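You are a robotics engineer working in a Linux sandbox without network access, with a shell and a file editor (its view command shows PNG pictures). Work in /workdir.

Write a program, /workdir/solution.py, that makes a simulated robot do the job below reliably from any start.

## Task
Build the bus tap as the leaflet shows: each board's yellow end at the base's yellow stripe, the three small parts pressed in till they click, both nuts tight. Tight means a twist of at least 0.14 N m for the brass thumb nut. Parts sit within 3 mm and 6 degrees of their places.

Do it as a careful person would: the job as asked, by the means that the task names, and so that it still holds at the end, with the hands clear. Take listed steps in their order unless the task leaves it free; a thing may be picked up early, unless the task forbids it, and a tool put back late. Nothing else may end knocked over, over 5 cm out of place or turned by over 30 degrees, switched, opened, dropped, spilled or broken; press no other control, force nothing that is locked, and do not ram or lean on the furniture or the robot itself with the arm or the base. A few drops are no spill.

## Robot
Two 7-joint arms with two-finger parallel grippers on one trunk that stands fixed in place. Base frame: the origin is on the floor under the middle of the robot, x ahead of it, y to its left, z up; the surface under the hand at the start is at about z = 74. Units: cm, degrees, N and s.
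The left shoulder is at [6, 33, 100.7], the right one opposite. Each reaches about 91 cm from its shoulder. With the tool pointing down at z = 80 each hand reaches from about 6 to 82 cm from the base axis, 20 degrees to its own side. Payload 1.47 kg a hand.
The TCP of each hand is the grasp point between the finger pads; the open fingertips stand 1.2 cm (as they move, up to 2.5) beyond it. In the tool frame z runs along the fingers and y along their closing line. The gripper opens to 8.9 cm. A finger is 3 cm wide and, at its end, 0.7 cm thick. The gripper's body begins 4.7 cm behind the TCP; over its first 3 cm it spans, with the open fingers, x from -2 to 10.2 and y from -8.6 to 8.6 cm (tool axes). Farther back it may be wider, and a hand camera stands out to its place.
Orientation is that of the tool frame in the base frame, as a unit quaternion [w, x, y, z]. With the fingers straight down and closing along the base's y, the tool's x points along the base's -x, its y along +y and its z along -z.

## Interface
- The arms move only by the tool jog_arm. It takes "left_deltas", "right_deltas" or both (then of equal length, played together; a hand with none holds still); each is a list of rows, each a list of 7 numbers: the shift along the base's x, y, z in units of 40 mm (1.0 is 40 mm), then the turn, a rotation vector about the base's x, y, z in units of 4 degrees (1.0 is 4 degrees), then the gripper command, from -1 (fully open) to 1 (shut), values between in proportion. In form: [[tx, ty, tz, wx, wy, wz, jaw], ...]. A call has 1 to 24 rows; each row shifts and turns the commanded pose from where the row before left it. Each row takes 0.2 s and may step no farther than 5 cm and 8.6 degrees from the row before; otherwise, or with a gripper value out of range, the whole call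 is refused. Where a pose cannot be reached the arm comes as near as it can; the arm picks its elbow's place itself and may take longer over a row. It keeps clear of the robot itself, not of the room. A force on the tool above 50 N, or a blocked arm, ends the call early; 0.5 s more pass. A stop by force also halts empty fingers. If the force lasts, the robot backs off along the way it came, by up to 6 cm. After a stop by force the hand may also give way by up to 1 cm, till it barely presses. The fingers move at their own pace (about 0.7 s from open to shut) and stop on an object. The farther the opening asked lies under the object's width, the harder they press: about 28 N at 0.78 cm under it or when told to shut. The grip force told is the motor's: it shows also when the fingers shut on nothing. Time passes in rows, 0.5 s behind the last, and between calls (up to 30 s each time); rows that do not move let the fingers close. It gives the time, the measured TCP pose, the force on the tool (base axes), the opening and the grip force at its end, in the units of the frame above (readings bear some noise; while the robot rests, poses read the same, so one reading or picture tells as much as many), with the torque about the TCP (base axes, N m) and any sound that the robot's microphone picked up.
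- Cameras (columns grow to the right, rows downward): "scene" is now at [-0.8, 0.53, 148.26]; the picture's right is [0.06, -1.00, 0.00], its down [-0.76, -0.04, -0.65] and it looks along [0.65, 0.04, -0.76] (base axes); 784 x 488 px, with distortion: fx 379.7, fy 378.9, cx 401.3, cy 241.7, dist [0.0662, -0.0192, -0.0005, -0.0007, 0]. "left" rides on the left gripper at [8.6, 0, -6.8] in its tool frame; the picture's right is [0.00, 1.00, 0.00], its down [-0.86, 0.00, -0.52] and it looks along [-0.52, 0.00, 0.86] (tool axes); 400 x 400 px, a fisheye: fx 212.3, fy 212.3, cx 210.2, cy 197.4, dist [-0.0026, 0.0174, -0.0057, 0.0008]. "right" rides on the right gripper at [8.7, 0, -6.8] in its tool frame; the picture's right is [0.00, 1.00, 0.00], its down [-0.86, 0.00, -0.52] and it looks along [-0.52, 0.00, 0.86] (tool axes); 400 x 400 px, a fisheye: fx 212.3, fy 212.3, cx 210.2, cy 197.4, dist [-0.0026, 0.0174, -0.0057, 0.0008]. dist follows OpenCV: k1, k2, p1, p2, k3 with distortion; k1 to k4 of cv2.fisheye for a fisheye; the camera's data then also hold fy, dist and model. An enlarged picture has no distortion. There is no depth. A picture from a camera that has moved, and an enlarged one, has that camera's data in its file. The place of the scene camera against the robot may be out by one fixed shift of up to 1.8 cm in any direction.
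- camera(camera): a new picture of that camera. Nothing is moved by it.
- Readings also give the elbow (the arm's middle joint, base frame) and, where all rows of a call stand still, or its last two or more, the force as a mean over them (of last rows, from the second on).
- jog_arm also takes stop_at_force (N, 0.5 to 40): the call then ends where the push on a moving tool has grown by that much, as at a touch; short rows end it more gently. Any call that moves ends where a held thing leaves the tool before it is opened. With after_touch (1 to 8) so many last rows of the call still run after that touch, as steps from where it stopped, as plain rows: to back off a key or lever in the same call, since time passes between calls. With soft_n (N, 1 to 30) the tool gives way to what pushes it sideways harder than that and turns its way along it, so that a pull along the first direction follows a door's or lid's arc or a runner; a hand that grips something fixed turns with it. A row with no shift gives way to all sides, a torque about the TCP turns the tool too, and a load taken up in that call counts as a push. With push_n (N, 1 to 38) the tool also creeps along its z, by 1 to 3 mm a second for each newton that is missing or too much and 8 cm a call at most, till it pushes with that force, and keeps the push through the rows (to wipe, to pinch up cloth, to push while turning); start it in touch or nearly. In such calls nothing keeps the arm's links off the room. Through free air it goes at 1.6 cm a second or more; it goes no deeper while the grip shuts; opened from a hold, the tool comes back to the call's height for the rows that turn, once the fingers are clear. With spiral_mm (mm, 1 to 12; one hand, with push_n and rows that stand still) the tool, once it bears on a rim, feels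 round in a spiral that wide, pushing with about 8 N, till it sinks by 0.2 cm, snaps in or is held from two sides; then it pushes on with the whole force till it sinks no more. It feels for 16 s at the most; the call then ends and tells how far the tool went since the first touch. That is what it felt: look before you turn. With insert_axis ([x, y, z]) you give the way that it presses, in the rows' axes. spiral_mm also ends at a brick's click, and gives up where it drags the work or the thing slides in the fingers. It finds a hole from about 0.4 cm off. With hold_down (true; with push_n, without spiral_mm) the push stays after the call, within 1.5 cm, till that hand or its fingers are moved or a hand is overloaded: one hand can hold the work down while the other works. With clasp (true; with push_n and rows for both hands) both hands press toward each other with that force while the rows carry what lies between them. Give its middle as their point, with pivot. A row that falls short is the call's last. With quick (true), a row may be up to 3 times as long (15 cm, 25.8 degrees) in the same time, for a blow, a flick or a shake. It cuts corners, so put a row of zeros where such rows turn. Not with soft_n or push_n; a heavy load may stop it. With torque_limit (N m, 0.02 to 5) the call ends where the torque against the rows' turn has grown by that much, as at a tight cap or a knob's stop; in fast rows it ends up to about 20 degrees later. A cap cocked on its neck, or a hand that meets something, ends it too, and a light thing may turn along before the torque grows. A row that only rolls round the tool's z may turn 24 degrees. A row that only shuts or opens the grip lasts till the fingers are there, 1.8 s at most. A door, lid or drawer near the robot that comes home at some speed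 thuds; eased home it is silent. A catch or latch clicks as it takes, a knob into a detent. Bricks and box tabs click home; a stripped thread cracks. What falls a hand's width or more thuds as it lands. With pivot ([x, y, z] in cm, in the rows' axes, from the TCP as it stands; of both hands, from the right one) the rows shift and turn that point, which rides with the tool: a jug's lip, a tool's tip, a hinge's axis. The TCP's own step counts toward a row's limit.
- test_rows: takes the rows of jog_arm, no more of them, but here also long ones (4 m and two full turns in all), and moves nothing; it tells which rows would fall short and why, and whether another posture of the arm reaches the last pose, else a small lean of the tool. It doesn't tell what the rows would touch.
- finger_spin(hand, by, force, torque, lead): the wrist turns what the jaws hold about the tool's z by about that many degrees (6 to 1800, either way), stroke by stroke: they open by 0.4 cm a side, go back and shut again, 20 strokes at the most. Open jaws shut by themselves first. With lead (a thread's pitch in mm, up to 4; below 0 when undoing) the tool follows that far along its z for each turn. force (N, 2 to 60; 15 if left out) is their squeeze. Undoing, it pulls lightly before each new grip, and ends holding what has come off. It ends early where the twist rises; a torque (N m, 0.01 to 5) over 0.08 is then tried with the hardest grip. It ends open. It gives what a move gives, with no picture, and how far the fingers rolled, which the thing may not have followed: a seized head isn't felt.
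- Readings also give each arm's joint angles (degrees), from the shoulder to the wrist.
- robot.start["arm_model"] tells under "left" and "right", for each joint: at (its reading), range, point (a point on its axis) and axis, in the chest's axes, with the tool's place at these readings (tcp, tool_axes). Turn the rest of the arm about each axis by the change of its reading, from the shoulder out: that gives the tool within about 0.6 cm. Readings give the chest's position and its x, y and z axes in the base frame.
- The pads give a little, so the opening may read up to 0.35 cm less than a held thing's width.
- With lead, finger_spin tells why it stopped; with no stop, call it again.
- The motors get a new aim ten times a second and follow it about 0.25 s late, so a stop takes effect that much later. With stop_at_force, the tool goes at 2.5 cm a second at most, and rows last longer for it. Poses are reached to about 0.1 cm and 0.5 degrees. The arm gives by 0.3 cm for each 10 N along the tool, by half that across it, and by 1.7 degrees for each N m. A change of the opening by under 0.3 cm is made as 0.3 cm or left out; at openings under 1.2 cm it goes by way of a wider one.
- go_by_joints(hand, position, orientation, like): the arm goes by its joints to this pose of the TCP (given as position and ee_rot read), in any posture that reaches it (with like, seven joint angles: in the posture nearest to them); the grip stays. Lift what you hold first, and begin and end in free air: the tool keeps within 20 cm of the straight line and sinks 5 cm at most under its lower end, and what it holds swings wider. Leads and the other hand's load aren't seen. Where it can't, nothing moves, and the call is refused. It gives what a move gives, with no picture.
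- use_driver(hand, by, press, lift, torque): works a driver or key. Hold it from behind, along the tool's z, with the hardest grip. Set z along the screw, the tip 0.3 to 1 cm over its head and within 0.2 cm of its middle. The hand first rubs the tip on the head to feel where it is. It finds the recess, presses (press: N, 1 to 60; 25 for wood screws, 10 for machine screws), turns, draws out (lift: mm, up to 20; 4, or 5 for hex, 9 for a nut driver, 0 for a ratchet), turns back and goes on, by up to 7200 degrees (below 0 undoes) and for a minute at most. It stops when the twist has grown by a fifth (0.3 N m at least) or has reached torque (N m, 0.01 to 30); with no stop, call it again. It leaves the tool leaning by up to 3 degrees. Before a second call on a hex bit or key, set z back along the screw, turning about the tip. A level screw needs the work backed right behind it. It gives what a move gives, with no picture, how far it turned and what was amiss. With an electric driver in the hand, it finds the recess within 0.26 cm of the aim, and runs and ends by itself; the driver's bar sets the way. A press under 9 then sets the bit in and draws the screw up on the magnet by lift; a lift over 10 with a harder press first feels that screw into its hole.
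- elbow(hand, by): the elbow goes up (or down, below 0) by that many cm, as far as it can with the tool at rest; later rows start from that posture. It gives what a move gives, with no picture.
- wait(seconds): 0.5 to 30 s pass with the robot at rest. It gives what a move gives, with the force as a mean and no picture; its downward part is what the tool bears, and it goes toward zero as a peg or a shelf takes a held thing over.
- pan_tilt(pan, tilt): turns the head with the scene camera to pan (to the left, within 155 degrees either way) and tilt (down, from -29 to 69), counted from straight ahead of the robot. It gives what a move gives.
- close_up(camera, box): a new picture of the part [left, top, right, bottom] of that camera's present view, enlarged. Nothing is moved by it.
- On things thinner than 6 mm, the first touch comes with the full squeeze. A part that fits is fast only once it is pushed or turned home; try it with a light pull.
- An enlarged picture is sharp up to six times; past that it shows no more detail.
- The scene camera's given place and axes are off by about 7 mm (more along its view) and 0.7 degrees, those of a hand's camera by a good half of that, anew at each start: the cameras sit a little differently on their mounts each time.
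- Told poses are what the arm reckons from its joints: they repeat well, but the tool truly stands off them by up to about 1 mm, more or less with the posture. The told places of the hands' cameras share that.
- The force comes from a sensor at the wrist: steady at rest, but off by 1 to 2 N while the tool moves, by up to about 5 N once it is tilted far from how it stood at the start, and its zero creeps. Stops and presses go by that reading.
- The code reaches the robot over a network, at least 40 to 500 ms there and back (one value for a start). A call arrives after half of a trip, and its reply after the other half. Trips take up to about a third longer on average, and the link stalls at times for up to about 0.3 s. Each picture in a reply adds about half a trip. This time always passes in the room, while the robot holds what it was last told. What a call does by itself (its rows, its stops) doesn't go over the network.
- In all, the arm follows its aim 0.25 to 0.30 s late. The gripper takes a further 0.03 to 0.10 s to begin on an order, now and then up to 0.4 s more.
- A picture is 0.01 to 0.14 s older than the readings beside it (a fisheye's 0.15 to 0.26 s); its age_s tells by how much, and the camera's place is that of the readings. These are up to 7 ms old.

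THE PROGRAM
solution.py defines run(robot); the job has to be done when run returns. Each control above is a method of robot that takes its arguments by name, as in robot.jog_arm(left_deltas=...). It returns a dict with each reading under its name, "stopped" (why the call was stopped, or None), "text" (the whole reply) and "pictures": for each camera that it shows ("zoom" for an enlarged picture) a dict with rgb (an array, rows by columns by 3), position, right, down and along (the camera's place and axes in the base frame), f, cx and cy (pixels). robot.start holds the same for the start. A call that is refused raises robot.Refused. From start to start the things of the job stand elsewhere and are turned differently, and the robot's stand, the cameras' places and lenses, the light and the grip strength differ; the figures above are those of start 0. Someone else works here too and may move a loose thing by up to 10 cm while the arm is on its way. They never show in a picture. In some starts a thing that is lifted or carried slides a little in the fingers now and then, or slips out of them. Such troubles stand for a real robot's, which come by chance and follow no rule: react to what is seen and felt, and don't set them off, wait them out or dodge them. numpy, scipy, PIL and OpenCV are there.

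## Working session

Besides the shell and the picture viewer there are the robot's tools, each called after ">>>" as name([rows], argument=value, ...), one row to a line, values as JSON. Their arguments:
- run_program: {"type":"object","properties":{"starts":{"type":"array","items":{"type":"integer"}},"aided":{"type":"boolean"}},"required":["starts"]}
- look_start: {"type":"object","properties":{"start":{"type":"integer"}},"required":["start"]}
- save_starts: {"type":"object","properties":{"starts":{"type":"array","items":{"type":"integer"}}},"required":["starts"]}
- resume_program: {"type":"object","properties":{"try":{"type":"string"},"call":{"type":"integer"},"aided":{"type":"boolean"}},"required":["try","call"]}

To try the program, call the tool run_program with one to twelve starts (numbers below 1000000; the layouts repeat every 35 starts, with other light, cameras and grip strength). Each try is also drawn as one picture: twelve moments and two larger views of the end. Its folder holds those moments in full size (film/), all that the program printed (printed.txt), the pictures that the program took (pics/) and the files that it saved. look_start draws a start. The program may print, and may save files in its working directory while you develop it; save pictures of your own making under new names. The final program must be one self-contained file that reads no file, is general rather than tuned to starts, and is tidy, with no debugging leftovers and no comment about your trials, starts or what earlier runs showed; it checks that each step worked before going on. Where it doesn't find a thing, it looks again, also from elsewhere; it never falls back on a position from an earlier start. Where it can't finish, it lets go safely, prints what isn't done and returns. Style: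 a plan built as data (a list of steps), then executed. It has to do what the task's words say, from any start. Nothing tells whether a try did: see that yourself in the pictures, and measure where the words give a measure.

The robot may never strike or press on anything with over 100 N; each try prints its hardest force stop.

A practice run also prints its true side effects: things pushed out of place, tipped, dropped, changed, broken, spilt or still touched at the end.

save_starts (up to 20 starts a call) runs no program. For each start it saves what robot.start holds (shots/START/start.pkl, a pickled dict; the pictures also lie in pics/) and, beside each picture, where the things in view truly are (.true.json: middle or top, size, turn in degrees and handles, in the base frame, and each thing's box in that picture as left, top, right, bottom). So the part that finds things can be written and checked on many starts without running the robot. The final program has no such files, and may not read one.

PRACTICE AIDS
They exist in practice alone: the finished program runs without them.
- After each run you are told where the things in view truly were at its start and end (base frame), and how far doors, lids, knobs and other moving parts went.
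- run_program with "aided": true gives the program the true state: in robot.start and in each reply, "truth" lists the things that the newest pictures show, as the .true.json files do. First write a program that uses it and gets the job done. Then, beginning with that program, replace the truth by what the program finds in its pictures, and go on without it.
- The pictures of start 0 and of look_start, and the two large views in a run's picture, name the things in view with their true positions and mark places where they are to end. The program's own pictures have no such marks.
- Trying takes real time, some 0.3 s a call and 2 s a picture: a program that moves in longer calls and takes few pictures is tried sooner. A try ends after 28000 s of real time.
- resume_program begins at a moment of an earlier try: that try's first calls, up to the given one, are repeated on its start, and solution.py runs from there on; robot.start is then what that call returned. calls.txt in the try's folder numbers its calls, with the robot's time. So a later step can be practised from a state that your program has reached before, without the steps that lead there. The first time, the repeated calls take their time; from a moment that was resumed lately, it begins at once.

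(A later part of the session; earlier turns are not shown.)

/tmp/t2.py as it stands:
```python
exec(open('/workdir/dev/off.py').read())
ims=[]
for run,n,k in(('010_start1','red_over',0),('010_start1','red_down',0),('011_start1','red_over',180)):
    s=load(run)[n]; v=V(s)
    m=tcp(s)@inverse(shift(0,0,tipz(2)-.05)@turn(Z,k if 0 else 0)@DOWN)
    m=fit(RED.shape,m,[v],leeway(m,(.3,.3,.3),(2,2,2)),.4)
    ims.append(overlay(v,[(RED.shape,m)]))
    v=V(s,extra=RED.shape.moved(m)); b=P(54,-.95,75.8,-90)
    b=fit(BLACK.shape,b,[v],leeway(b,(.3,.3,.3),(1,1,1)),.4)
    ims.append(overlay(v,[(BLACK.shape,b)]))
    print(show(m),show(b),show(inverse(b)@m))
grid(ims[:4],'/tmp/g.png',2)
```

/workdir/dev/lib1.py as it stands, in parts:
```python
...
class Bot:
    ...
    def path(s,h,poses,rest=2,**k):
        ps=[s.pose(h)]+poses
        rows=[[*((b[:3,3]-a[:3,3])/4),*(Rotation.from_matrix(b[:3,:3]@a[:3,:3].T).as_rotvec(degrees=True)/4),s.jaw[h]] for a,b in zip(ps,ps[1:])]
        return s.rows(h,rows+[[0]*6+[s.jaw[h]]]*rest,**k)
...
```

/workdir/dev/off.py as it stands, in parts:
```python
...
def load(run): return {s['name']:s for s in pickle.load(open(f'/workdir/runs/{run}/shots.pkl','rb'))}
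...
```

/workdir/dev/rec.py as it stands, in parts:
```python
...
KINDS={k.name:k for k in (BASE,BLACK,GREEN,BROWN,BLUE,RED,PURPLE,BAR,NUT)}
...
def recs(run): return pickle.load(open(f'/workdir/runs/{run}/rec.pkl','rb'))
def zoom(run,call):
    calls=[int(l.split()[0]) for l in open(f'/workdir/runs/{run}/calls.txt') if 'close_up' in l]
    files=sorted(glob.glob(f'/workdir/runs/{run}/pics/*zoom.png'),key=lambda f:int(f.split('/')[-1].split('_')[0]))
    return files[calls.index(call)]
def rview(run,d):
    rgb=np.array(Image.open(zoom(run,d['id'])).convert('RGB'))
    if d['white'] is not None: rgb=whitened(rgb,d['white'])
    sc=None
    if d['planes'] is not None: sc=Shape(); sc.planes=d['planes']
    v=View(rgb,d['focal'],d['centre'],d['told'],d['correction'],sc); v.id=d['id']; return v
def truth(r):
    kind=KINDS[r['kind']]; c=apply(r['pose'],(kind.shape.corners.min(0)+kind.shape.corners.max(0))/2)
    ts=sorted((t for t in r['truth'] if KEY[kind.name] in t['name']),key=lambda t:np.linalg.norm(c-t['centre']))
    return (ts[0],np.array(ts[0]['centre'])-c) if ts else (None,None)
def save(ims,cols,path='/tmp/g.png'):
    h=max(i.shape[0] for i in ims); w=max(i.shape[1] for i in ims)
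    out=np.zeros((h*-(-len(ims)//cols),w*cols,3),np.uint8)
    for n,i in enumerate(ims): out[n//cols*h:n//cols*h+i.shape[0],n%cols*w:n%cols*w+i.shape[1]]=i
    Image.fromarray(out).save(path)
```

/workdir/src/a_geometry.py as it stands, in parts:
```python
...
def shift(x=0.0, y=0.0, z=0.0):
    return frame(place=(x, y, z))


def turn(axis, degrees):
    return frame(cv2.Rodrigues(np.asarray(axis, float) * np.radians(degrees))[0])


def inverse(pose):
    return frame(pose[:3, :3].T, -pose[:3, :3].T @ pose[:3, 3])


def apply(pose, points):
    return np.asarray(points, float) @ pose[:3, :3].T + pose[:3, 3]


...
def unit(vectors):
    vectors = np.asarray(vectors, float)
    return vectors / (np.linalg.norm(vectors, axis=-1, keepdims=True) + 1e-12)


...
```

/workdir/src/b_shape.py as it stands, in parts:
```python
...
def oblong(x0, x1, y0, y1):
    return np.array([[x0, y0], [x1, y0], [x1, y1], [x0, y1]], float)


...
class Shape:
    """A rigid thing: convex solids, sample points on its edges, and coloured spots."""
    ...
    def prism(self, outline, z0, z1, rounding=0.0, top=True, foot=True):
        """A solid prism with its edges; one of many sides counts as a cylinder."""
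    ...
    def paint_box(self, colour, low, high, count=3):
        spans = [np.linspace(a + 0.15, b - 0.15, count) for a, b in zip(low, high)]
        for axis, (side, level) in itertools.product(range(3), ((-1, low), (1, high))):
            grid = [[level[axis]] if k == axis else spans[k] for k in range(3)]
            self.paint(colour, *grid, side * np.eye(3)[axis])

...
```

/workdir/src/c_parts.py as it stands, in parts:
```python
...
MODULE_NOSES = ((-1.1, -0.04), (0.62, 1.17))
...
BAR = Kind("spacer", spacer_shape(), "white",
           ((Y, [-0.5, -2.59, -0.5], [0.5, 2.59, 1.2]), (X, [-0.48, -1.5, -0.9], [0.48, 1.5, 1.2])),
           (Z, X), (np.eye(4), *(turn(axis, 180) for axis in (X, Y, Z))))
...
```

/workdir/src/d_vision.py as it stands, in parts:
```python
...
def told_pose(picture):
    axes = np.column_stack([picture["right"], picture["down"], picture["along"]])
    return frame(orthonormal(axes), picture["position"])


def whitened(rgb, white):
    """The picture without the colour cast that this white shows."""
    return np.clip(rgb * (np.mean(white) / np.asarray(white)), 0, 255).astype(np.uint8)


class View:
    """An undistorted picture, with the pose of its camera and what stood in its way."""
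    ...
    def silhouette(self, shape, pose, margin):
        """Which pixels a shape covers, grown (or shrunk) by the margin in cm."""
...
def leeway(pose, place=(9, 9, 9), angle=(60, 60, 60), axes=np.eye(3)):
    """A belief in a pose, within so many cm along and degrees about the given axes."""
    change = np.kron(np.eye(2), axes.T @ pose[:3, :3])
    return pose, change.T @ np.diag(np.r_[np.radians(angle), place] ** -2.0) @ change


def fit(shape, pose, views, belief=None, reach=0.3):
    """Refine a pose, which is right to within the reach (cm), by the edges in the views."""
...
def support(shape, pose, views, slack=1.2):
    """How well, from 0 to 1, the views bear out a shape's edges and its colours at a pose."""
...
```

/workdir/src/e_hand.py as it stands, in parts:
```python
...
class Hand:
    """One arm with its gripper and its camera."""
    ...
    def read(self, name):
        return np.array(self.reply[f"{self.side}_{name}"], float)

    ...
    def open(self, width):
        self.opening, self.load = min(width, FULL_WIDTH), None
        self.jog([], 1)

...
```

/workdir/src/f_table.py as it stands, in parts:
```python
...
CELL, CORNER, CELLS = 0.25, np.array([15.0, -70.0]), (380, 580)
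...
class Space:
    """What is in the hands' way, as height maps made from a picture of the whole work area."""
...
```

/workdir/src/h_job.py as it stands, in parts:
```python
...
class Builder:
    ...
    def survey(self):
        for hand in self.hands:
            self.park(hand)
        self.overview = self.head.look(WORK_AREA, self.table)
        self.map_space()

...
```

View /tmp/g.png

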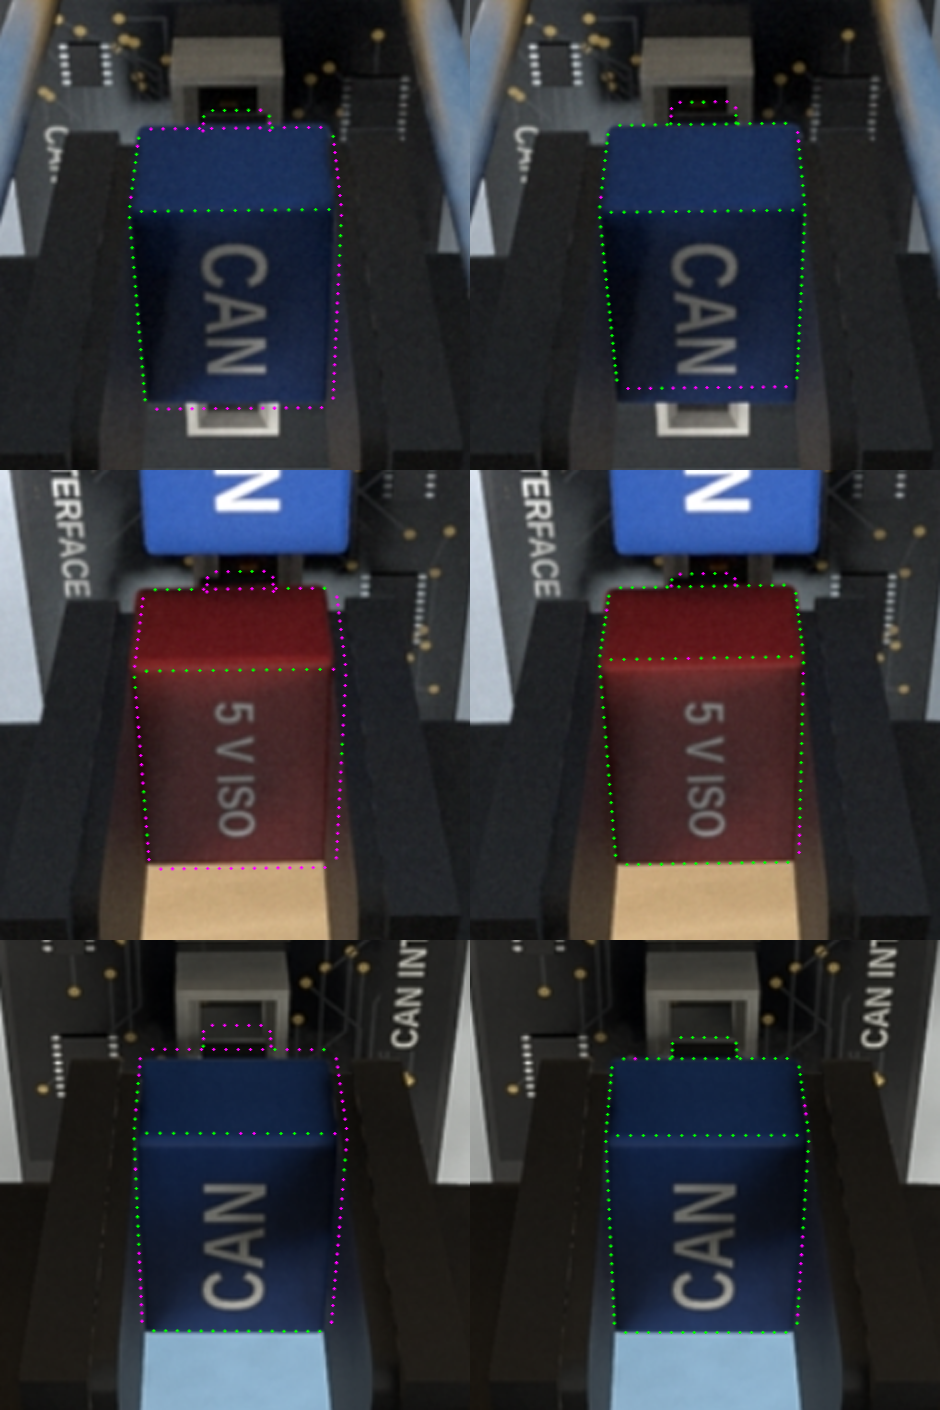

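```bash
cd /workdir; sed -n '100,160p' runs/025_start17/log.txt | grep -v "stop_at_force': 4.0}.*[0-9] *$" | cut -c1-200 | sed 's/jog_arm //; s/  */ /g; s/{.push_n.: /p/'; sed -n '1,21p' runs/025_start17/log.txt | grep -v "merit\|go_by" | cut -c1-170| sed 's/  */ /g'; sed -n '44,50p' runs/025_start17/log.txt | cut -c1-200 | sed 's/jog_arm //; s/  */ /g'
```

```text
[150 t286 r521] track 150 base moved [-0.07 -0.01 0.03] [-0.07 0.07 -0. ] [0.9 1. ] TRUE d[ 0.02 -0.06 0.1 ] yaw170.0 tilt1
[152 t290 r531] load 152 moved [-0.15 -0.03 0.35] [ 0. 4.4 -0.2] [0.8 0.91] TRUE d[ 0.22 -0.07 0.45] yaw170.0 tilt1
[152 t290 r531] track 152 base moved [ 0.05 -0.01 0. ] [-0.03 -0.18 0.04] [0.81 1. ] board [-0.02 -0.06 -0.05] [0.01 0.16 0.02] TRUE d[ 0.05 -0.08 0.1 ] yaw170.0 tilt1
[154 t292 r536] load 154 moved [-0.03 -0.01 -0.01] [-0.1 -1.4 0.1] [0.79 0.9 ] TRUE d[ 0.29 -0.13 0.35] yaw170.0 tilt3
[154 t292 r536] track 154 base moved [ 0.03 0.01 -0. ] [ 0.01 -0.02 -0.03] [0.82 0.79] board [-0.01 -0.06 -0.05] [ 0.02 0.17 -0.05] TRUE d[ 0.09 -0.07 0.1 ] yaw170.0 tilt1
[157 t296 r543] lined up: off [ 0.07 -0.01 -0.01] [ 0.19 -0.12 -0.2 ] [ 81. 59. -72. 101. 61. 71. 0.]
[158 t298 r549] right p5} [55.64, -8.17, 80.01] F [-2.6, 0.1, 5.7] T [-0.06, 0.08, 0.03] w 2.01 
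[158 t298 r549] off [ 0.03 -0.02 0.36] [ 0.1 -0.1 0.2]
[159 t301 r557] right p24} [55.44, -8.14, 79.33] F [-2.0, 0.2, 23.9] T [-0.08, -0.01, 0.04] w 2.01 snap 
[159 t301 r557] off [ 0.24 -0.02 -0.32] [-0.1 1. 0.2]
[160 t304 r564] right p1} [55.28, -8.22, 79.38] F [3.1, 0.3, 1.8] T [-0.07, -0.09, 0.03] w 2.01 
[160 t304 r564] off [ 0.38 0.09 -0.27] [-0. 0.6 0.1]
[164 t308 r571] track 164 base moved [-0.06 -0.02 0.02] [-0.05 0.11 0.02] [0.88 1. ] board [ 0.15 0.04 -0.05] [ 0.01 0.23 -0.01] TRUE d[ 0.03 -0.08 0.08] yaw170.0 tilt1
[165 t308 r573] merit is_seated 165 1.05 [0.92 0.99] [-1.63 0.05 1.89]/[-0. -0.4 0.5] TRUE d[ 0.02 -0.05 0.03] yaw170.0 tilt1
[165 t308 r573] seated True
[165 t308 r573] ===== red module [1.62 0. 1.88]
[168 t322 r591] go_by_joints right {} [33.97, -48.04, 103.98] F [0.3, 0.1, -0.4] T [-0.03, 0.04, 0.01] w 2.81 
[170 t322 r596] recognise red module [170] scene 1.00 [0.93 0.9 ] 0.38 [ 58.06 -27.78 74.21]/[-72.2 -0. 0.2] TRUE d[-0.56 0.28 0.99] yaw-72.0 tilt0
[172 t326 r602] recognise red module [172] 1.10 [1. 1.] 0.51 [ 57.46 -27.43 75.04]/[-71.8 0.1 0. ] TRUE d[ 0.04 -0.07 0.17] yaw-72.0 tilt0
[175 t334 r615] recognise red module [172, 175] 1.02 [0.74 0.91] 0.96 [ 57.45 -27.41 75.13]/[-72. -0.1 -0. ] TRUE d[ 0.05 -0.09 0.07] yaw-72.0 tilt0
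[175 t334 r615] plan right FINAL cost 0.57 w2.0 o3.2 gc0.05 [ 57.45 -27.41 77.53] yaw-72 tilt0 -> [51.95 -7.55 79.32] yaw170 tilt1 0.0s
[180 t346 r631] merit pick 180 0.95 [0.81 0.95] [ 57.44 -27.5 75.1 ]/[-71.8 -0.1 0. ] TRUE d[ 0.06 -0. 0.11] yaw-72.0 tilt0
[187 t357 r644] picked 2.04 offset [ 0. 0. -0.01] [ 50. 32. -47. 115. 32. 46. -124.]
[189 t361 r654] track 189 base moved [ 0.04 0.02 -0.01] [ 0.02 0.06 -0.02] [0.93 0.94] TRUE d[ 0.08 -0.06 0.1 ] yaw170.0 tilt1
[191 t365 r663] load 191 moved [-0.07 -0.02 0. ] [-0.3 0.2 0.4] [0.74 0.93] TRUE d[0.15 0. 0.14] yaw170.0 tilt2
[191 t365 r663] track 191 base moved [-0.03 0.01 -0.01] [0.05 0.01 0.03] [0.78 1. ] board [-0. 0.05 -0.05] [ 0.01 0.01 -0.01] TRUE d[ 0.05 -0.05 0.11] yaw170.0 tilt1
[194 t369 r671] lined up: off [-0.01 -0.04 0.02] [ 0.12 -0.33 0.02] [ 86. 46. -66. 112. 52. 57. 5.]
[195 t371 r677] right p5} [52.02, -7.61, 79.88] F [-1.8, -0.3, 6.0] T [-0.02, 0.08, 0.03] w 2.01 
[195 t371 r677] off [-0.02 -0.05 0.63] [ 0.1 -0.3 -0. ]
[196 t374 r684] right p24} [52.1, -7.64, 79.85] F [-1.6, -0.2, 23.8] T [-0.1, 0.22, 0.03] w 2.01 
[196 t374 r684] off [-0.1 -0.03 0.6 ] [-0.7 -0.1 0.2]
[197 t377 r691] right p1} [51.63, -7.69, 79.79] F [0.4, 1.3, 0.5] T [-0.03, 0.04, 0.0] w 2.01 
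[197 t377 r691] off [0.35 0.09 0.55] [-0.8 0.6 0.2]
[200 t380 r699] track 200 base moved [ 0.03 -0.02 -0. ] [-0.03 -0. -0.01] [0.93 0.95] TRUE d[ 0.07 -0.08 0.11] yaw170.0 tilt1
[202 t384 r709] load 202 moved [-0.05 -0.03 0.01] [ 0.1 -0.2 -0.2] [0.77 0.92] TRUE d[ 0.21 -0.1 0.19] yaw170.0 tilt1
[202 t384 r709] track 202 base moved [-0. -0. -0.01] [0.01 0. 0.11] [0.75 1. ] board [-0. 0.08 -0.04] [ 0.01 0. -0.04] TRUE d[ 0.07 -0.08 0.12] yaw170.0 tilt1
[205 t388 r717] lined up: off [ 0.01 0.05 -0.03] [ 0.13 -0.03 0.54] [ 86. 46. -65. 113. 51. 56. 5.]
[206 t390 r721] right p5} [52.06, -7.74, 79.88] F [-1.3, 0.1, 4.0] T [-0.09, 0.09, 0.04] w 2.01 
[206 t390 r721] off [-0.07 0.03 0.63] [ 0. -0.2 -0.5]
[207 t393 r730] right p24} [52.24, -7.68, 79.82] F [-1.0, 0.8, 23.3] T [-0.09, 0.18, 0.02] w 2.01 
[207 t393 r730] off [-0.23 -0.06 0.57] [-0.3 0.3 -0.4]
[208 t396 r738] right p1} [51.78, -7.71, 79.77] F [0.0, 2.9, 0.9] T [0.0, 0.0, 0.02] w 2.01 
[208 t396 r738] off [0.22 0.05 0.52] [-0.1 0.3 0. ]
[211 t398 r745] track 211 base moved [0.01 0.04 0. ] [-0. 0.01 0.01] [0.92 0.96] TRUE d[ 0.08 -0.05 0.12] yaw170.0 tilt1
[213 t403 r755] load 213 moved [-0.02 -0.02 -0.02] [-0. -0.2 -0.2] [0.72 0.9 ] TRUE d[ 0.16 -0.03 0.25] yaw170.0 tilt1
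[213 t403 r755] track 213 base moved [-0.02 -0.01 -0. ] [0.04 0. 0.05] [0.8 1. ] board [-0. 0.08 -0.04] [0.01 0. 0.02] TRUE d[ 0.06 -0.06 0.12] yaw170.0 tilt1
[216 t406 r764] lined up: off [-0.01 0.05 0.03] [-0.14 -0.08 0.04] [ 86. 45. -64. 113. 50. 55. 6.]
[217 t408 r767] right p5} [52.06, -7.73, 79.82] F [-1.6, -0.5, 6.1] T [-0.08, 0.06, 0.02] w 2.01 
[217 t408 r767] off [-0.04 -0.03 0.59] [-0.3 -0. -0. ]
[218 t411 r775] right p24} [52.2, -7.71, 79.79] F [-2.0, 0.4, 24.0] T [-0.07, -0.01, 0.02] w 2.01 
[218 t411 r775] off [-0.17 -0.07 0.55] [-0.4 0.1 0.1]
[219 t414 r783] right p1} [51.75, -7.74, 79.78] F [1.0, 2.7, 0.5] T [0.05, 0.04, 0.03] w 2.01 
[219 t414 r783] off [0.26 0.04 0.55] [-0.2 -0.6 -0. ]
[220 t415 r785] !! carry_out the red module does not click in
[14 t29 r49] calibration [ 0. -0.19 0.53] [0.16 0.16 0.47] [53.56 -7.83 75.05]/[170.1 1. 0.1] TRUE d[ 0.08 -0.08 0.1 ] yaw170.0 tilt1
[14 t29 r49] 8 [-0.08 -0.13 -0.1 ] [ 0.02 0.03 -0.05] [0.91 1. ]
[14 t29 r49] 10 [ 0.1 -0.02 0.08] [-0.01 -0.01 -0.01] [0.99 0.98]
[14 t29 r49] 12 [0.12 0.06 0.02] [-0. 0.01 0.02] [0.97 0.99]
[14 t29 r49] 14 [-0.15 0.08 -0.01] [ 0. -0.03 0.03] [0.97 1. ]
[25 t57 r91] calibration [-0.25 0.08 -0.49] [-0.28 -0.24 0.64] [53.76 -7.98 75.1 ]/[170.3 0.9 0.1] TRUE d[-0.11 0.07 0.05] yaw170.0 tilt1
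[25 t57 r91] 19 [ 0.07 -0.01 0.19] [ 0.03 -0. 0.01] [0.88 1. ]
[25 t57 r91] 21 [-0.07 -0.01 -0.11] [-0.02 -0.02 -0. ] [0.97 1. ]
[25 t57 r91] 23 [-0.05 0.19 0.09] [-0.01 0.01 0.04] [0.84 1. ]
[25 t57 r91] 25 [ 0.06 -0.15 -0.16] [-0. 0. -0.05] [0.95 0.99]
[25 t57 r91] table 74.0
[56 t106 r202] track 56 base moved [ 0.03 0.03 -0.01] [ 0. -0.02 0.04] [0.93 1. ] TRUE d[-0.11 0.06 0.17] yaw170.0 tilt1
[59 t110 r212] lined up: off [ 0.04 -0.21 -0.03] [ 0.24 0.32 -0.22] [ 86. 87. -101. 80. 90. 100. 175.]
[60 t111 r214] left {'push_n': 5} [53.62, -7.71, 85.28] F [-0.1, 0.0, -0.3] T [0.01, -0.01, 0.0] w 1.24 
[60 t111 r214] off [ 0.04 -0.21 6.77] [0.3 0.2 0.2]
[61 t112 r216] left {'push_n': 6} [53.62, -7.71, 85.28] F [-0.3, -0.1, 0.0] T [0.02, -0.05, 0.0] w 1.24 
[61 t112 r216] off [ 0.04 -0.21 6.77] [0.3 0.2 0.2]
[63 t114 r220] !! line_up the left hand did not get where it should (it fell short)
```

```bash
cd /workdir; cat > /tmp/a.py <<'E'
exec(open('/workdir/dev/rec.py').read())
import os
for run in sorted(os.listdir('runs')):
    if not os.path.exists(f'runs/{run}/rec.pkl'): continue
    last={}
    for r in recs(run):
        T={t['name']:t for t in r['truth']}
        b=[t for n,t in T.items() if 'tap base' in n]
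        if not b: continue
        b=b[0]; B=shift(*b['centre'])@turn(Z,b['yaw'])
        for n,t in T.items():
            p=apply(inverse(B),t['centre'])+[0,0,3]
            if abs(p[0])<6 and abs(p[1])<3 and 'base' not in n and r['what'] in('recognise','pick'): last.setdefault(n,[]).append([*p,(t['yaw']-b['yaw']+90)%180-90])
    print(run)
    for n,l in last.items(): print('   ',n[:22].ljust(22),len(l),np.mean(l,0).round(2),np.std(l,0).round(2))
E
python3 /tmp/a.py
```

```text
024_start1
025_start0
    black interface board  21 [-0.35  0.03  1.1   0.  ] [0.09 0.07 0.   0.  ]
    blue transceiver modul 10 [-1.65 -0.01  1.9   0.  ] [0.   0.01 0.   0.  ]
    red isolator module    6 [ 1.77 -0.07  1.9   0.  ] [0. 0. 0. 0.]
025_start1
    black interface board  20 [-0.22 -0.08  1.1   0.  ] [0.04 0.04 0.   0.  ]
    blue transceiver modul 12 [-1.63 -0.04  1.9   0.  ] [0.05 0.04 0.   0.  ]
    red isolator module    8 [ 1.75 -0.08  1.9   0.  ] [0.05 0.02 0.   0.  ]
025_start17
    black interface board  16 [-0.33  0.03  1.1   0.  ] [0.07 0.09 0.   0.  ]
    blue transceiver modul 9 [-1.69  0.06  1.9   0.  ] [0.06 0.04 0.   0.  ]
025_start25
    black interface board  34 [-0.31 -0.03  1.1   0.  ] [0.03 0.05 0.   0.  ]
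    blue transceiver modul 30 [-1.7  -0.05  1.9   0.23] [0.   0.05 0.   0.42]
    red isolator module    23 [ 1.7  -0.03  1.9   0.  ] [0.   0.05 0.   0.  ]
    green driver board     7 [-0.3  0.   3.6  0. ] [0. 0. 0. 0.]
```

```bash
cd /workdir; cat > /tmp/a.py <<'E'
exec(open('/workdir/dev/rec.py').read())
import os
def plug(colour, length, width, lo, hi, r, noses):
    shape = Shape(length / 22)
    shape.prism(oblong(-length/2, length/2, -width/2, width/2), lo, hi, rounding=r)
    shape.paint_box(colour, [-length/2,-width/2,lo],[length/2,width/2,hi])
    for x0, x1 in noses:
        shape.prism(oblong(x0, x1, -0.36, 0.36), -1.0, lo, top=False, rounding=0.03)
    return shape
data=[]
for run in ('025_start0','025_start1','025_start17','025_start25'):
    first=None
    for r in recs(run):
        if r['kind'] in('blue module','red module'):
            if r['what']=='pick': first=True; data.append(('table',r,[rview(run,d) for d in r['views']]))
            elif r['what']=='load' and first: first=False; data.append(('hand',r,[rview(run,r['views'][0])]))
            elif r['what']=='recognise' and len(r['views'])==2: data.append(('two',r,[rview(run,d) for d in r['views']]))
print([ (w,sum(d[0]==w for d in data)) for w in('table','hand','two')])
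def ev(L,W,lo,hi,rr):
    out={'table':[],'hand':[],'two':[]}
    for w,r,vs in data:
        sh=plug(KINDS[r['kind']].colour,L,W,lo,hi,rr,MODULE_NOSES)
        p0=r['tool']@r['old'] if w=='hand' else r['pose']
        p=fit(sh,r['pose'],vs,leeway(r['pose'],(2,2,2),(5,5,5)),0.15)
        p=fit(sh,p,vs,leeway(p,(2,2,2),(5,5,5)),0.1)
        t,_=truth(r); d=p[:3,3]-np.array(t['centre'])+[0,0,0.1]
        ray=unit(p[:3,3]-vs[0].eye)
        out[w].append([d@ray,support(sh,p,vs,0.8)[0]])
    print((L,W,lo,hi,rr),*[f"{w}: ray {np.median(np.array(o)[:,0]):.2f}±{np.std(np.array(o)[:,0]):.2f} sup {np.mean(np.array(o)[:,1]):.3f}" for w,o in out.items()],flush=True)
for a in [(2.8,2.0,-.3,1,.06),(2.8,2.0,-.3,1,.12),(2.8,2.0,-.3,1,.02),(2.8,1.94,-.3,1,.06),(2.74,1.94,-.3,1,.06),(2.74,1.94,-.27,.97,.06),(2.74,1.94,-.27,.97,.02),(2.72,1.92,-.26,.96,.02),(2.76,1.94,-.3,.96,.04),(2.74,1.94,-.22,.97,.04),(2.74,1.94,-.34,.97,.04)]: ev(*a)
E
time python3 /tmp/a.py; grep -n " load \|!!\|=====" runs/025_start25/log.txt | cut -c1-170 | sed 's/  */ /g' | tail -22
```

```text
[('table', 14), ('hand', 13), ('two', 14)]
(2.8, 2.0, -0.3, 1, 0.06) table: ray 0.15±0.05 sup 0.866 hand: ray 0.38±0.25 sup 0.780 two: ray -0.06±0.04 sup 0.599
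(2.8, 2.0, -0.3, 1, 0.12) table: ray 0.05±0.05 sup 0.818 hand: ray 0.24±0.29 sup 0.711 two: ray -0.08±0.05 sup 0.680
(2.8, 2.0, -0.3, 1, 0.02) table: ray 0.25±0.06 sup 0.794 hand: ray 0.48±0.22 sup 0.800 two: ray -0.04±0.04 sup 0.560
(2.8, 1.94, -0.3, 1, 0.06) table: ray -0.30±0.15 sup 0.698 hand: ray 0.18±0.21 sup 0.788 two: ray -0.08±0.04 sup 0.618
(2.74, 1.94, -0.3, 1, 0.06) table: ray -0.26±0.09 sup 0.759 hand: ray 0.12±0.22 sup 0.794 two: ray -0.10±0.04 sup 0.656
(2.74, 1.94, -0.27, 0.97, 0.06) table: ray -0.33±0.05 sup 0.836 hand: ray 0.07±0.26 sup 0.741 two: ray -0.13±0.05 sup 0.577
(2.74, 1.94, -0.27, 0.97, 0.02) table: ray -0.24±0.06 sup 0.745 hand: ray 0.11±0.21 sup 0.787 two: ray -0.11±0.05 sup 0.654
(2.72, 1.92, -0.26, 0.96, 0.02) table: ray -0.41±0.06 sup 0.737 hand: ray -0.01±0.21 sup 0.763 two: ray -0.14±0.05 sup 0.559
(2.76, 1.94, -0.3, 0.96, 0.04) table: ray -0.26±0.08 sup 0.715 hand: ray 0.12±0.21 sup 0.783 two: ray -0.12±0.05 sup 0.671
(2.74, 1.94, -0.22, 0.97, 0.04) table: ray -0.32±0.06 sup 0.799 hand: ray 0.05±0.30 sup 0.712 two: ray -0.13±0.04 sup 0.570
(2.74, 1.94, -0.34, 0.97, 0.04) table: ray -0.28±0.16 sup 0.724 hand: ray 0.15±0.20 sup 0.799 two: ray -0.12±0.05 sup 0.661
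44:[62 t127 r224] ===== blue module [-1.79 0. 1.88]
56:[85 t170 r290] load 85 moved [-0.02 0.06 0.02] [0.1 0.1 0.2] [0.77 0.75] TRUE d[ 0.03 -0.13 0.31] yaw-91.0 tilt1
68:[96 t186 r329] ===== red module [1.62 0. 1.88]
79:[122 t254 r439] load 122 moved [ 0.06 -0.05 0.13] [-0.2 -2.1 0.3] [0.83 1. ] TRUE d[ 0.2 -0.1 0.29] yaw45.0 tilt1
91:[145 t302 r521] load 145 moved [-0.23 0.04 0.55] [ 0.1 -1.7 0.3] [0.85 0.94] TRUE d[ 0.04 -0.26 0.2 ] yaw-89.0 tilt1
94:[147 t304 r527] load 147 moved [ 0.01 -0.01 0.01] [ 0. 0.4 -0.2] [0.82 0.95] TRUE d[ 0.04 -0.29 0.28] yaw-90.0 tilt1
106:[158 t320 r570] ===== spacer [-4.3 0. 1.96]
118:[179 t362 r636] load 179 moved [ 0.02 -0. 0.03] [-0.2 -0.3 -0. ] [0.75 0.64] TRUE d[-0. 0.02 -0.02] yaw-90.0 tilt1
127:[189 t376 r668] ===== spacer [4.3 0. 1.96]
138:[211 t415 r730] load 211 moved [ 0.01 -0.04 0.01] [0. 0.9 0.2] [0.71 0.71] TRUE d[0.03 0.04 0.12] yaw-91.0 tilt1
147:[221 t429 r766] ===== green board [0. 0. 3.16]
158:[239 t465 r820] !! line_up the green board slipped out of the fingers
159:[239 t465 r820] !! carry_out the green board slipped out of the fingers
160:[239 t465 r820] ===== green board [0. 0. 3.16]
172:[260 t501 r887] load 260 moved [-0.02 -0.06 0.1 ] [ 0.2 -0.8 0.1] [0.8 0.98] TRUE d[0.08 0.01 0.13] yaw-89.0 tilt1
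175:[262 t503 r891] load 262 moved [-0.04 -0.04 0.01] [0. 0.1 0.1] [0.86 0.98] TRUE d[0.11 0.01 0.13] yaw-88.0 tilt1
184:[272 t518 r928] load 272 moved [-0.01 0.04 -0.01] [-0.1 -0.1 0.2] [0.81 0.98] TRUE d[0.12 0.07 0.16] yaw-88.0 tilt1
193:[282 t532 r963] load 282 moved [-0.01 0.02 -0.02] [-0.1 -0.2 0.1] [0.82 0.98] TRUE d[0.06 0.01 0.14] yaw-88.0 tilt1
196:[284 t534 r967] load 284 moved [ 0.02 -0.02 0.02] [ 0.1 0. -0.1] [0.83 0.98] TRUE d[0.09 0.06 0.14] yaw-90.0 tilt0
207:[295 t550 r1014] ===== purple plug [1.49 0. 4.44]
217:[319 t612 r1106] load 319 moved [-0.06 -0.02 -0.03] [-0.2 2.6 0. ] [0.71 1. ] TRUE d[-0.03 -0.03 0.03] yaw44.0 tilt1
229:[339 t653 r1177] load 339 moved [-0.28 -0.03 0.34] [ 0. -1.6 -0.4] [0.76 1. ] TRUE d[0.06 0.31 0.4 ] yaw90.0 tilt1
real	0m12.966s
user	0m11.986s
sys	0m0.628s
```

```bash
cd /workdir; cat > solution.py <<'E'
def run(robot):
    def say(n, r): print(n, r['clock'], r['right_position'], r['right_contact_force'], r['right_wrist_torque'], r['right_width'], r.get('heard'), r['stopped']); return r
    z = [[0]*6+[1]]
    r = say('spiral', robot.jog_arm(right_deltas=z*2, push_n=24, spiral_mm=4, insert_axis=[0,0,-1]))
    print(r['text'][:700]); print([k for k in r if 'left' not in k and 'right' not in k])
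    say('wait', robot.wait(seconds=0.5))
    say('wait', robot.wait(seconds=1))
    say('open', robot.jog_arm(right_deltas=[[0]*6+[0.37]]))
    say('up', robot.jog_arm(right_deltas=[[0,0,0.25,0,0,0,0.37]]*3))
E
```

```text
(no output)
```

>>> resume_program(try="025_start17", call=194)

```text
start 17: the program ran to its end; ended at 380 s after 5 calls; force stops 0; side effects: none; picture: runs/026_start17/film.png
truly, at the start (base frame, cm): bus tap base middle [53.6, -7.9, 78.1], turned 170.0 degrees; black interface board middle [59.8, 23.9, 76.1], turned -3.0 degrees; green driver board middle [60.3, 32.7, 76.1], turned -3.0 degrees; brown perfboard middle [70.9, 10.1, 74.9], turned -91.0 degrees; white spacer bar middle [56.6, -33.8, 75.4], turned 88.0 degrees; white spacer bar middle [64.2, -23.6, 75.4], turned -166.0 degrees; white spacer bar middle [72.4, -32.5, 74.8], turned -89.0 degrees; white spacer bar middle [79.0, -27.1, 75.4], turned 174.0 degrees; blue transceiver module middle [64.8, -29.6, 75.2], turned -153.0 degrees; red isolator module middle [57.5, -27.5, 75.2], turned -72.0 degrees; purple resistor plug middle [57.3, -20.1, 74.8], turned -62.0 degrees; brass thumb nut middle [74.0, -2.4, 74.9], turned -85.0 degrees; brass thumb nut middle [55.6, 3.9, 74.9], turned 151.0 degrees; teal battery cell middle [58.3, -38.5, 78.1], turned -90.0 degrees; teal battery cell middle [56.3, -43.3, 78.1], turned -90.0 degrees; teal battery cell middle [62.3, -38.5, 78.1], turned -90.0 degrees
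truly, at the end (base frame, cm): bus tap base middle [53.6, -8.0, 78.1], turned 170.0 degrees; black interface board middle [53.8, -8.0, 76.2], turned 170.0 degrees; green driver board middle [60.3, 32.7, 76.1], turned -3.0 degrees; brown perfboard middle [70.9, 10.1, 74.9], turned -91.0 degrees; white spacer bar middle [56.6, -33.8, 75.4], turned 88.0 degrees; white spacer bar middle [64.2, -23.6, 75.4], turned -166.0 degrees; white spacer bar middle [72.4, -32.5, 74.8], turned -89.0 degrees; white spacer bar middle [79.0, -27.1, 75.4], turned 174.0 degrees; blue transceiver module middle [55.2, -8.2, 77.0], turned 170.0 degrees; red isolator module middle [51.9, -7.6, 76.9], turned 170.0 degrees; purple resistor plug middle [57.3, -20.1, 74.8], turned -62.0 degrees; brass thumb nut middle [74.0, -2.4, 74.9], turned -85.0 degrees; brass thumb nut middle [55.6, 3.9, 74.9], turned 151.0 degrees; module stand middle [69.8, -17.6, 74.8], turned -90.0 degrees; teal battery cell middle [58.3, -38.5, 78.1], turned -90.0 degrees; teal battery cell middle [62.3, -38.5, 78.1], turned -90.0 degrees
spiral 374.5 [51.77, -7.7, 79.15] [-0.5, -0.3, 1.9] [-0.05, -0.04, 0.01] 2.01 snap stopped in row 2 (right hand): it sank and bears again, or is held from two sides; the commanded pose is now the measured one
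clock: 374.5
left_position: [34.01, 48.0, 103.99]
left_ee_rot: [0.0, -0.258, 0.966, 0.002]
left_contact_force: [0.2, 0.4, 0.1]
left_mean force: [-0.07, -0.14, 0.14]
left_wrist_torque: [-0.06, 0.02, 0.0]
left_width: 2.12
left_grasp_force: 0.0
left_joint angles: [30.3, -46.4, -40.7, 132.2, -28.3, 86.9, -148.8]
left_elbow: [-8.22, 45.3, 123.79]
right_position: [51.77, -7.7, 79.15]
right_ee_rot: [-0.006, 0.996, -0.085, 0.001]
right_contact_force: [-0.5, -0.3, 1.9]
right_mean force: [-1.09, 0.32, 8.81]
right_wrist_torque: [-0.05, -0.04, 0.01]
right_width: 2.01
right_grasp_force: 27.6
right_joint angles: [84.7, 46.3, -63.4, 112.7, 52.5, 55.4, 4.4]
right_elbow: [12.81, -10.69, 119.18]
right joints 
['stopped', 'text', 'clock', 'chest position', 'chest axes', 'head pan, tilt', 'heard', 'pictures']
wait 375.6 [51.78, -7.67, 79.15] [-0.1, -0.2, 0.9] [-0.06, -0.03, 0.02] 2.01 None None
wait 377.2 [51.78, -7.67, 79.15] [-0.2, 0.1, 0.2] [-0.06, -0.04, 0.02] 2.01 None None
open 378.3 [51.78, -7.67, 79.14] [0.2, 0.0, -0.1] [-0.02, 0.02, 0.03] 2.81 None None
up 379.5 [51.79, -7.62, 82.1] [0.1, 0.4, -0.2] [-0.07, 0.0, 0.02] 2.81 None None
```

```bash
cd /workdir; cat >> dev/rec.py <<'E'
import json
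class Fake:
    def __init__(s,n): s.start=pickle.load(open(f'/workdir/shots/{n}/start.pkl','rb'))
def hands_of(n): r=Fake(n); return [Hand(r,s) for s in('left','right')]
def scene(run,call,like):
    f=zoom(run,call); j=json.load(open(f[:-3]+'json'))
    return View(whitened(np.array(Image.open(f).convert('RGB')),like['white']),j['f'],(j['cx'],j['cy']),told_pose(j),like['correction'])
E
sed -n '127,139p' runs/025_start0/log.txt | cut -c1-200 | sed 's/  */ /g'; sed -n '57,62p' runs/025_start0/log.txt | cut -c1-220 | sed 's/  */ /g'; sed -n '180,184p' runs/025_start0/calls.txt | cut -c1-60
cat > /tmp/a.py <<'E'
exec(open('/workdir/dev/rec.py').read())
run='025_start0'; R=recs(run); hs=hands_of(0)
print(hs[0].arm.low,hs[0].arm.high,hs[1].arm.low,hs[1].arm.high)
rs=[r for r in R if r['kind']=='spacer']
sc=rs[0]['views'][0]; ov=scene(run,sc['id']-1,sc); r=[r for r in rs if len(r['views'])==2][0]
sp=Space(ov,74.0,None,ov.silhouette(BAR.shape,r['pose'],0.4))
im=np.dstack([np.clip((sp.fixed-74)*25,0,255),np.clip(sp.loose*30,0,255),np.zeros(CELLS)]).astype(np.uint8)
for p in apply(r['pose'],BAR.shape.corners): im[tuple(np.rint((p[:2]-CORNER)/CELL).astype(int))]=255
im=cv2.resize(im[100:300,60:260][::-1,::-1],None,fx=2.4,fy=2.4,interpolation=cv2.INTER_NEAREST)
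save([ov.rgb,im,*[rview(run,d).rgb for d in r['views']]],2)
print([t for t in r['truth'] if 'batt' in t['name']][:3])
E
python3 /tmp/a.py
```

```text
[180 t397 r705] ===== spacer [-4.3 0. 1.96]
[183 t403 r717] recognise spacer [183] scene 0.84 [0.86 0.78] [ 81.08 -24.4 75.13]/[78.4 -0.2 -0.2] TRUE d[-0.68 -0.2 0.27] yaw-102.0 tilt0
[185 t410 r725] recognise spacer [185] 0.98 [0.97 1. ] [ 80.47 -24.58 75.35]/[77.9 -6.7 4.2] TRUE d[-0.07 -0.02 0.05] yaw-102.0 tilt0
[188 t417 r736] recognise spacer [185, 188] 0.85 [0.8 0.87] [ 80.52 -24.72 75.31]/[77.9 0.1 -0.2] TRUE d[-0.12 0.12 0.09] yaw-102.0 tilt0
[188 t417 r737] !! plan no hand can take the spacer where it lies
[188 t417 r737] !! carry_out no hand can take the spacer where it lies
[188 t417 r737] ===== spacer [-4.3 0. 1.96]
[190 t424 r745] go_by_joints right {} [34.05, -48.04, 104.03] F [0.2, 0.0, 0.1] T [0.01, 0.02, -0.01] w 2.81 
[192 t424 r751] recognise spacer [192] scene 0.84 [0.87 0.78] [ 80.76 -24.75 75.13]/[78. -0.3 -0.2] TRUE d[-0.36 0.15 0.27] yaw-102.0 tilt0
[194 t431 r758] recognise spacer [194] 0.98 [0.98 1. ] [ 80.51 -24.56 75.43]/[77.8 -8.9 3.6] TRUE d[-0.11 -0.04 -0.03] yaw-102.0 tilt0
[197 t439 r769] recognise spacer [194, 197] 0.85 [0.81 0.86] [ 80.54 -24.74 75.28]/[77.9 0.2 -0.3] TRUE d[-0.14 0.14 0.12] yaw-102.0 tilt0
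[197 t439 r770] !! plan no hand can take the spacer where it lies
[197 t439 r770] !! carry_out no hand can take the spacer where it lies
[77 t175 r317] plan right stage cost 2.36 w2.0 o3.2 gc0.38 [ 79.56 -12.44 77.03] yaw-148 tilt15 -> [ 42.03 -15.03 76.77] yaw-45 tilt15 1.9s
[81 t190 r335] jog_arm right {'stop_at_force': 4.0} [78.43, -13.1, 81.89] F [0.0, 0.1, 0.0] T [0.0, 0.01, 0.01] w 3.16 
[82 t190 r337] merit pick 82 0.90 [0.76 0.99] [ 79.57 -12.37 75.52]/[-109.7 89.6 -141.7] TRUE d[-0.17 0.07 0.08] yaw32.0 tilt90
[84 t194 r341] jog_arm right {'stop_at_force': 4.0} [79.43, -12.43, 77.39] F [-0.2, -0.2, 0.3] T [0.01, -0.01, 0.01] w 3.16 stopped in row 6 (right hand): the force on the tool changed by as much as was asked; the 
[86 t197 r347] !! pick the fingers met something beside the blue module
[86 t197 r347] !! carry_out the fingers met something beside the blue module
180 397.5 s close_up
181 402.6 s jog_arm
182 402.9 s close_up
183 404.2 s close_up
184 409.5 s jog_arm
[-175. -116. -175.   -3. -175.  -95. -175.] [175. 118. 175. 181. 175. 178. 175.] [-175. -116. -175.   -3. -175.  -95. -175.] [175. 118. 175. 181. 175. 178. 175.]
[{'name': 'teal battery cell', 'centre': [71.3, -28.5, 78.1], 'size': [2.1, 2.1, 7.0], 'yaw': -90.0, 'tilt': 0, 'foot_top_z': [74.6, 81.6]}, {'name': 'teal battery cell', 'centre': [73.3, -33.3, 78.1], 'size': [2.1, 2.1, 7.0], 'yaw': -90.0, 'tilt': 0, 'foot_top_z': [74.6, 81.6]}, {'name': 'teal battery cell', 'centre': [67.3, -28.5, 78.1], 'size': [2.1, 2.1, 7.0], 'yaw': -90.0, 'tilt': 180, 'foot_top_z': [74.6, 81.6]}]
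```

View /tmp/g.png

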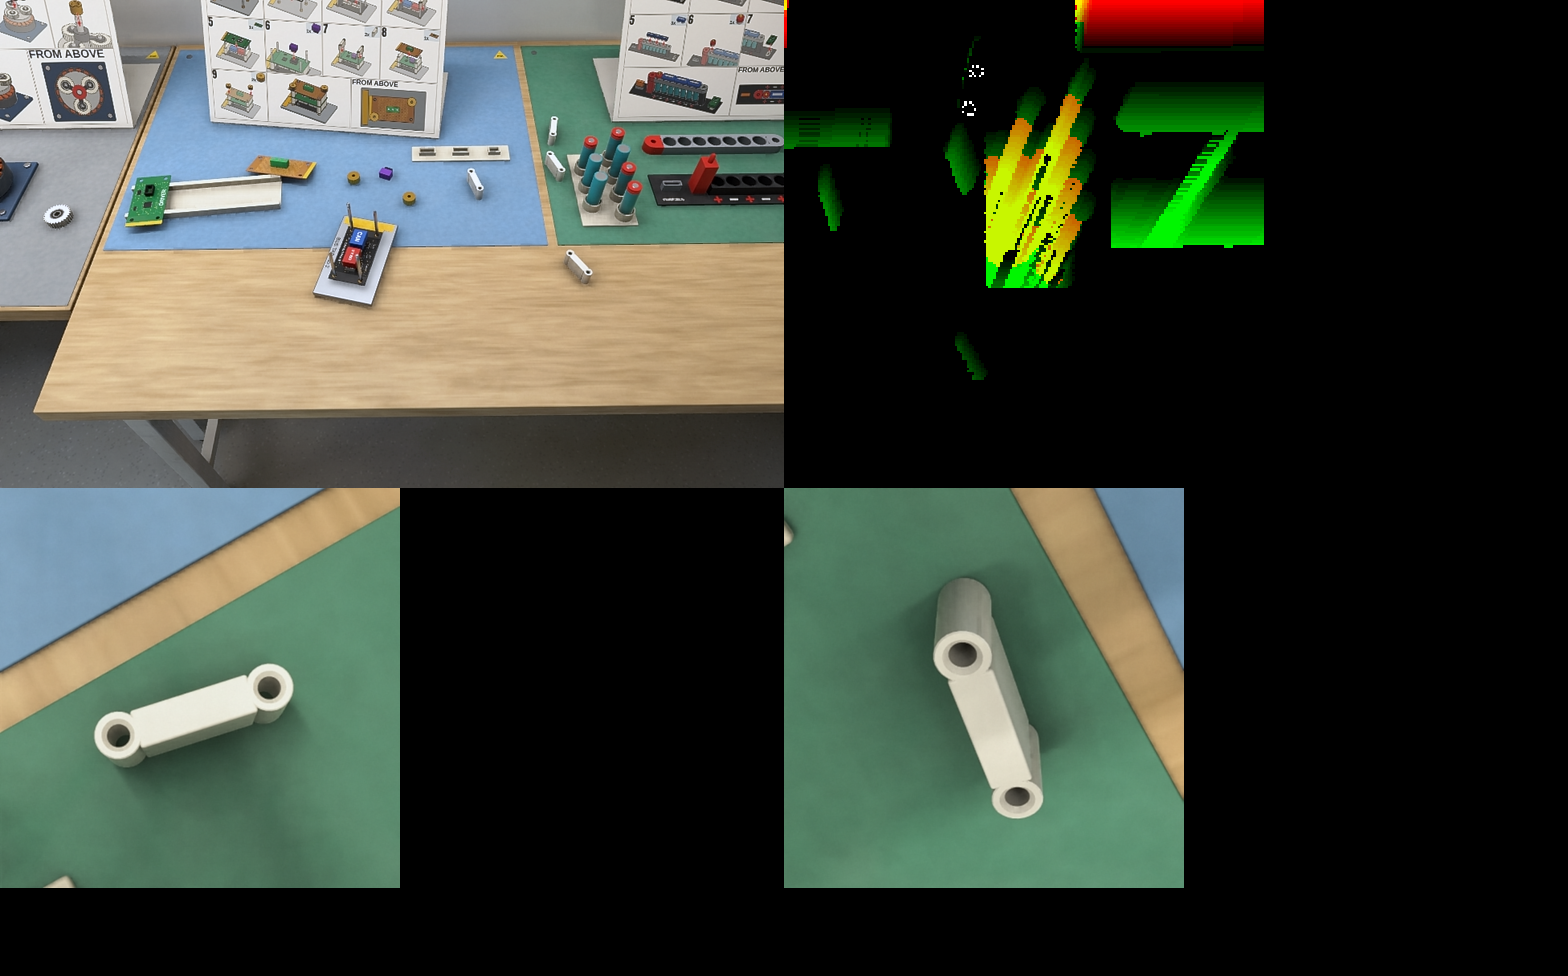

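```bash
cd /workdir; ls -d runs/022* | wc -l; ls -d runs/02[23]* | tr '\n' ' '; cat dev/t2.py | head -40; python3 - <<'E'
import pickle,glob
f=sorted(glob.glob('/workdir/runs/022*/survey.pkl'))[0]
d=pickle.load(open(f,'rb'))
print(type(d), d.keys() if isinstance(d,dict) else len(d))
for k,v in (d.items() if isinstance(d,dict) else enumerate(d)): print(k,type(v), list(v.keys())[:12] if isinstance(v,dict) else len(v))
E
```

```text
12
runs/022_start0 runs/022_start14 runs/022_start16 runs/022_start17 runs/022_start18 runs/022_start21 runs/022_start22 runs/022_start25 runs/022_start30 runs/022_start4 runs/022_start5 runs/022_start7 runs/023_start1 runs/023_start2 runs/023_start3 runs/023_start8 exec(open('/workdir/dev/off.py').read())
NAMES={BROWN:'brown',BLUE:'blue',RED:'red iso',PURPLE:'purple',BAR:'spacer',NUT:'thumb nut'}
ims=[]
for s in [int(a) for a in sys.argv[1:]] or (0,4,5,7,14,16,17,18,21,22,25,30):
    d=pickle.load(open(f'/workdir/runs/022_start{s}/survey.pkl','rb')); p=d['all']; t0=time.time()
    v=View(p['rgb'],p['f'],(p['cx'],p['cy']),told_pose(p),np.eye(4)); o=Overview(v,74.)
    white=np.percentile(p['rgb'][o.leaflets],75,axis=0)
    v=View(whitened(p['rgb'],white),p['f'],(p['cx'],p['cy']),told_pose(p),np.eye(4)); o=Overview(v,74.)
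    print('start',s,white,round(time.time()-t0,2))
    for k,n in NAMES.items():
        t0=time.time(); c=o.candidates(k); T=[t['centre'] for t in d['truth'] if n in t['name']]
        print('  ',n,len(T),' '.join(f"{sc:.2f}{'*' if any(np.hypot(*(q[:2,3]-t[:2]))<4.5 for t in T) else ''}" for sc,q in c[:len(T)+3]),f'({len(c)},{time.time()-t0:.1f}s)',end=' |')
    print()
    im=v.rgb.copy(); im[o.clutter]=im[o.clutter]*.5+[120,0,120]; im[o.leaflets]=im[o.leaflets]*.5+[0,120,0]
    m=np.dstack([np.clip((o.solid-74)*25,0,255),o.loose*28,o.loose*0]).astype(np.uint8)[::-1,::-1]
    ims+=[im[:400],m.copy()]
grid(ims[2:20:2],'/tmp/g.png',3,520)
<class 'dict'> dict_keys(['full', 'all', 'allbox', 'L', 'Lbox', 'R', 'Rbox', 'truth', 'q'])
full <class 'dict'> ['position', 'right', 'down', 'along', 'f', 'cx', 'cy', 'fy', 'dist', 'model', 'age_s', 'rgb']
all <class 'dict'> ['position', 'right', 'down', 'along', 'f', 'cx', 'cy', 'age_s', 'rgb']
allbox <class 'list'> 4
L <class 'dict'> ['position', 'right', 'down', 'along', 'f', 'cx', 'cy', 'age_s', 'rgb']
Lbox <class 'list'> 4
R <class 'dict'> ['position', 'right', 'down', 'along', 'f', 'cx', 'cy', 'age_s', 'rgb']
Rbox <class 'list'> 4
truth <class 'list'> 16
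q <class 'list'> 2
```

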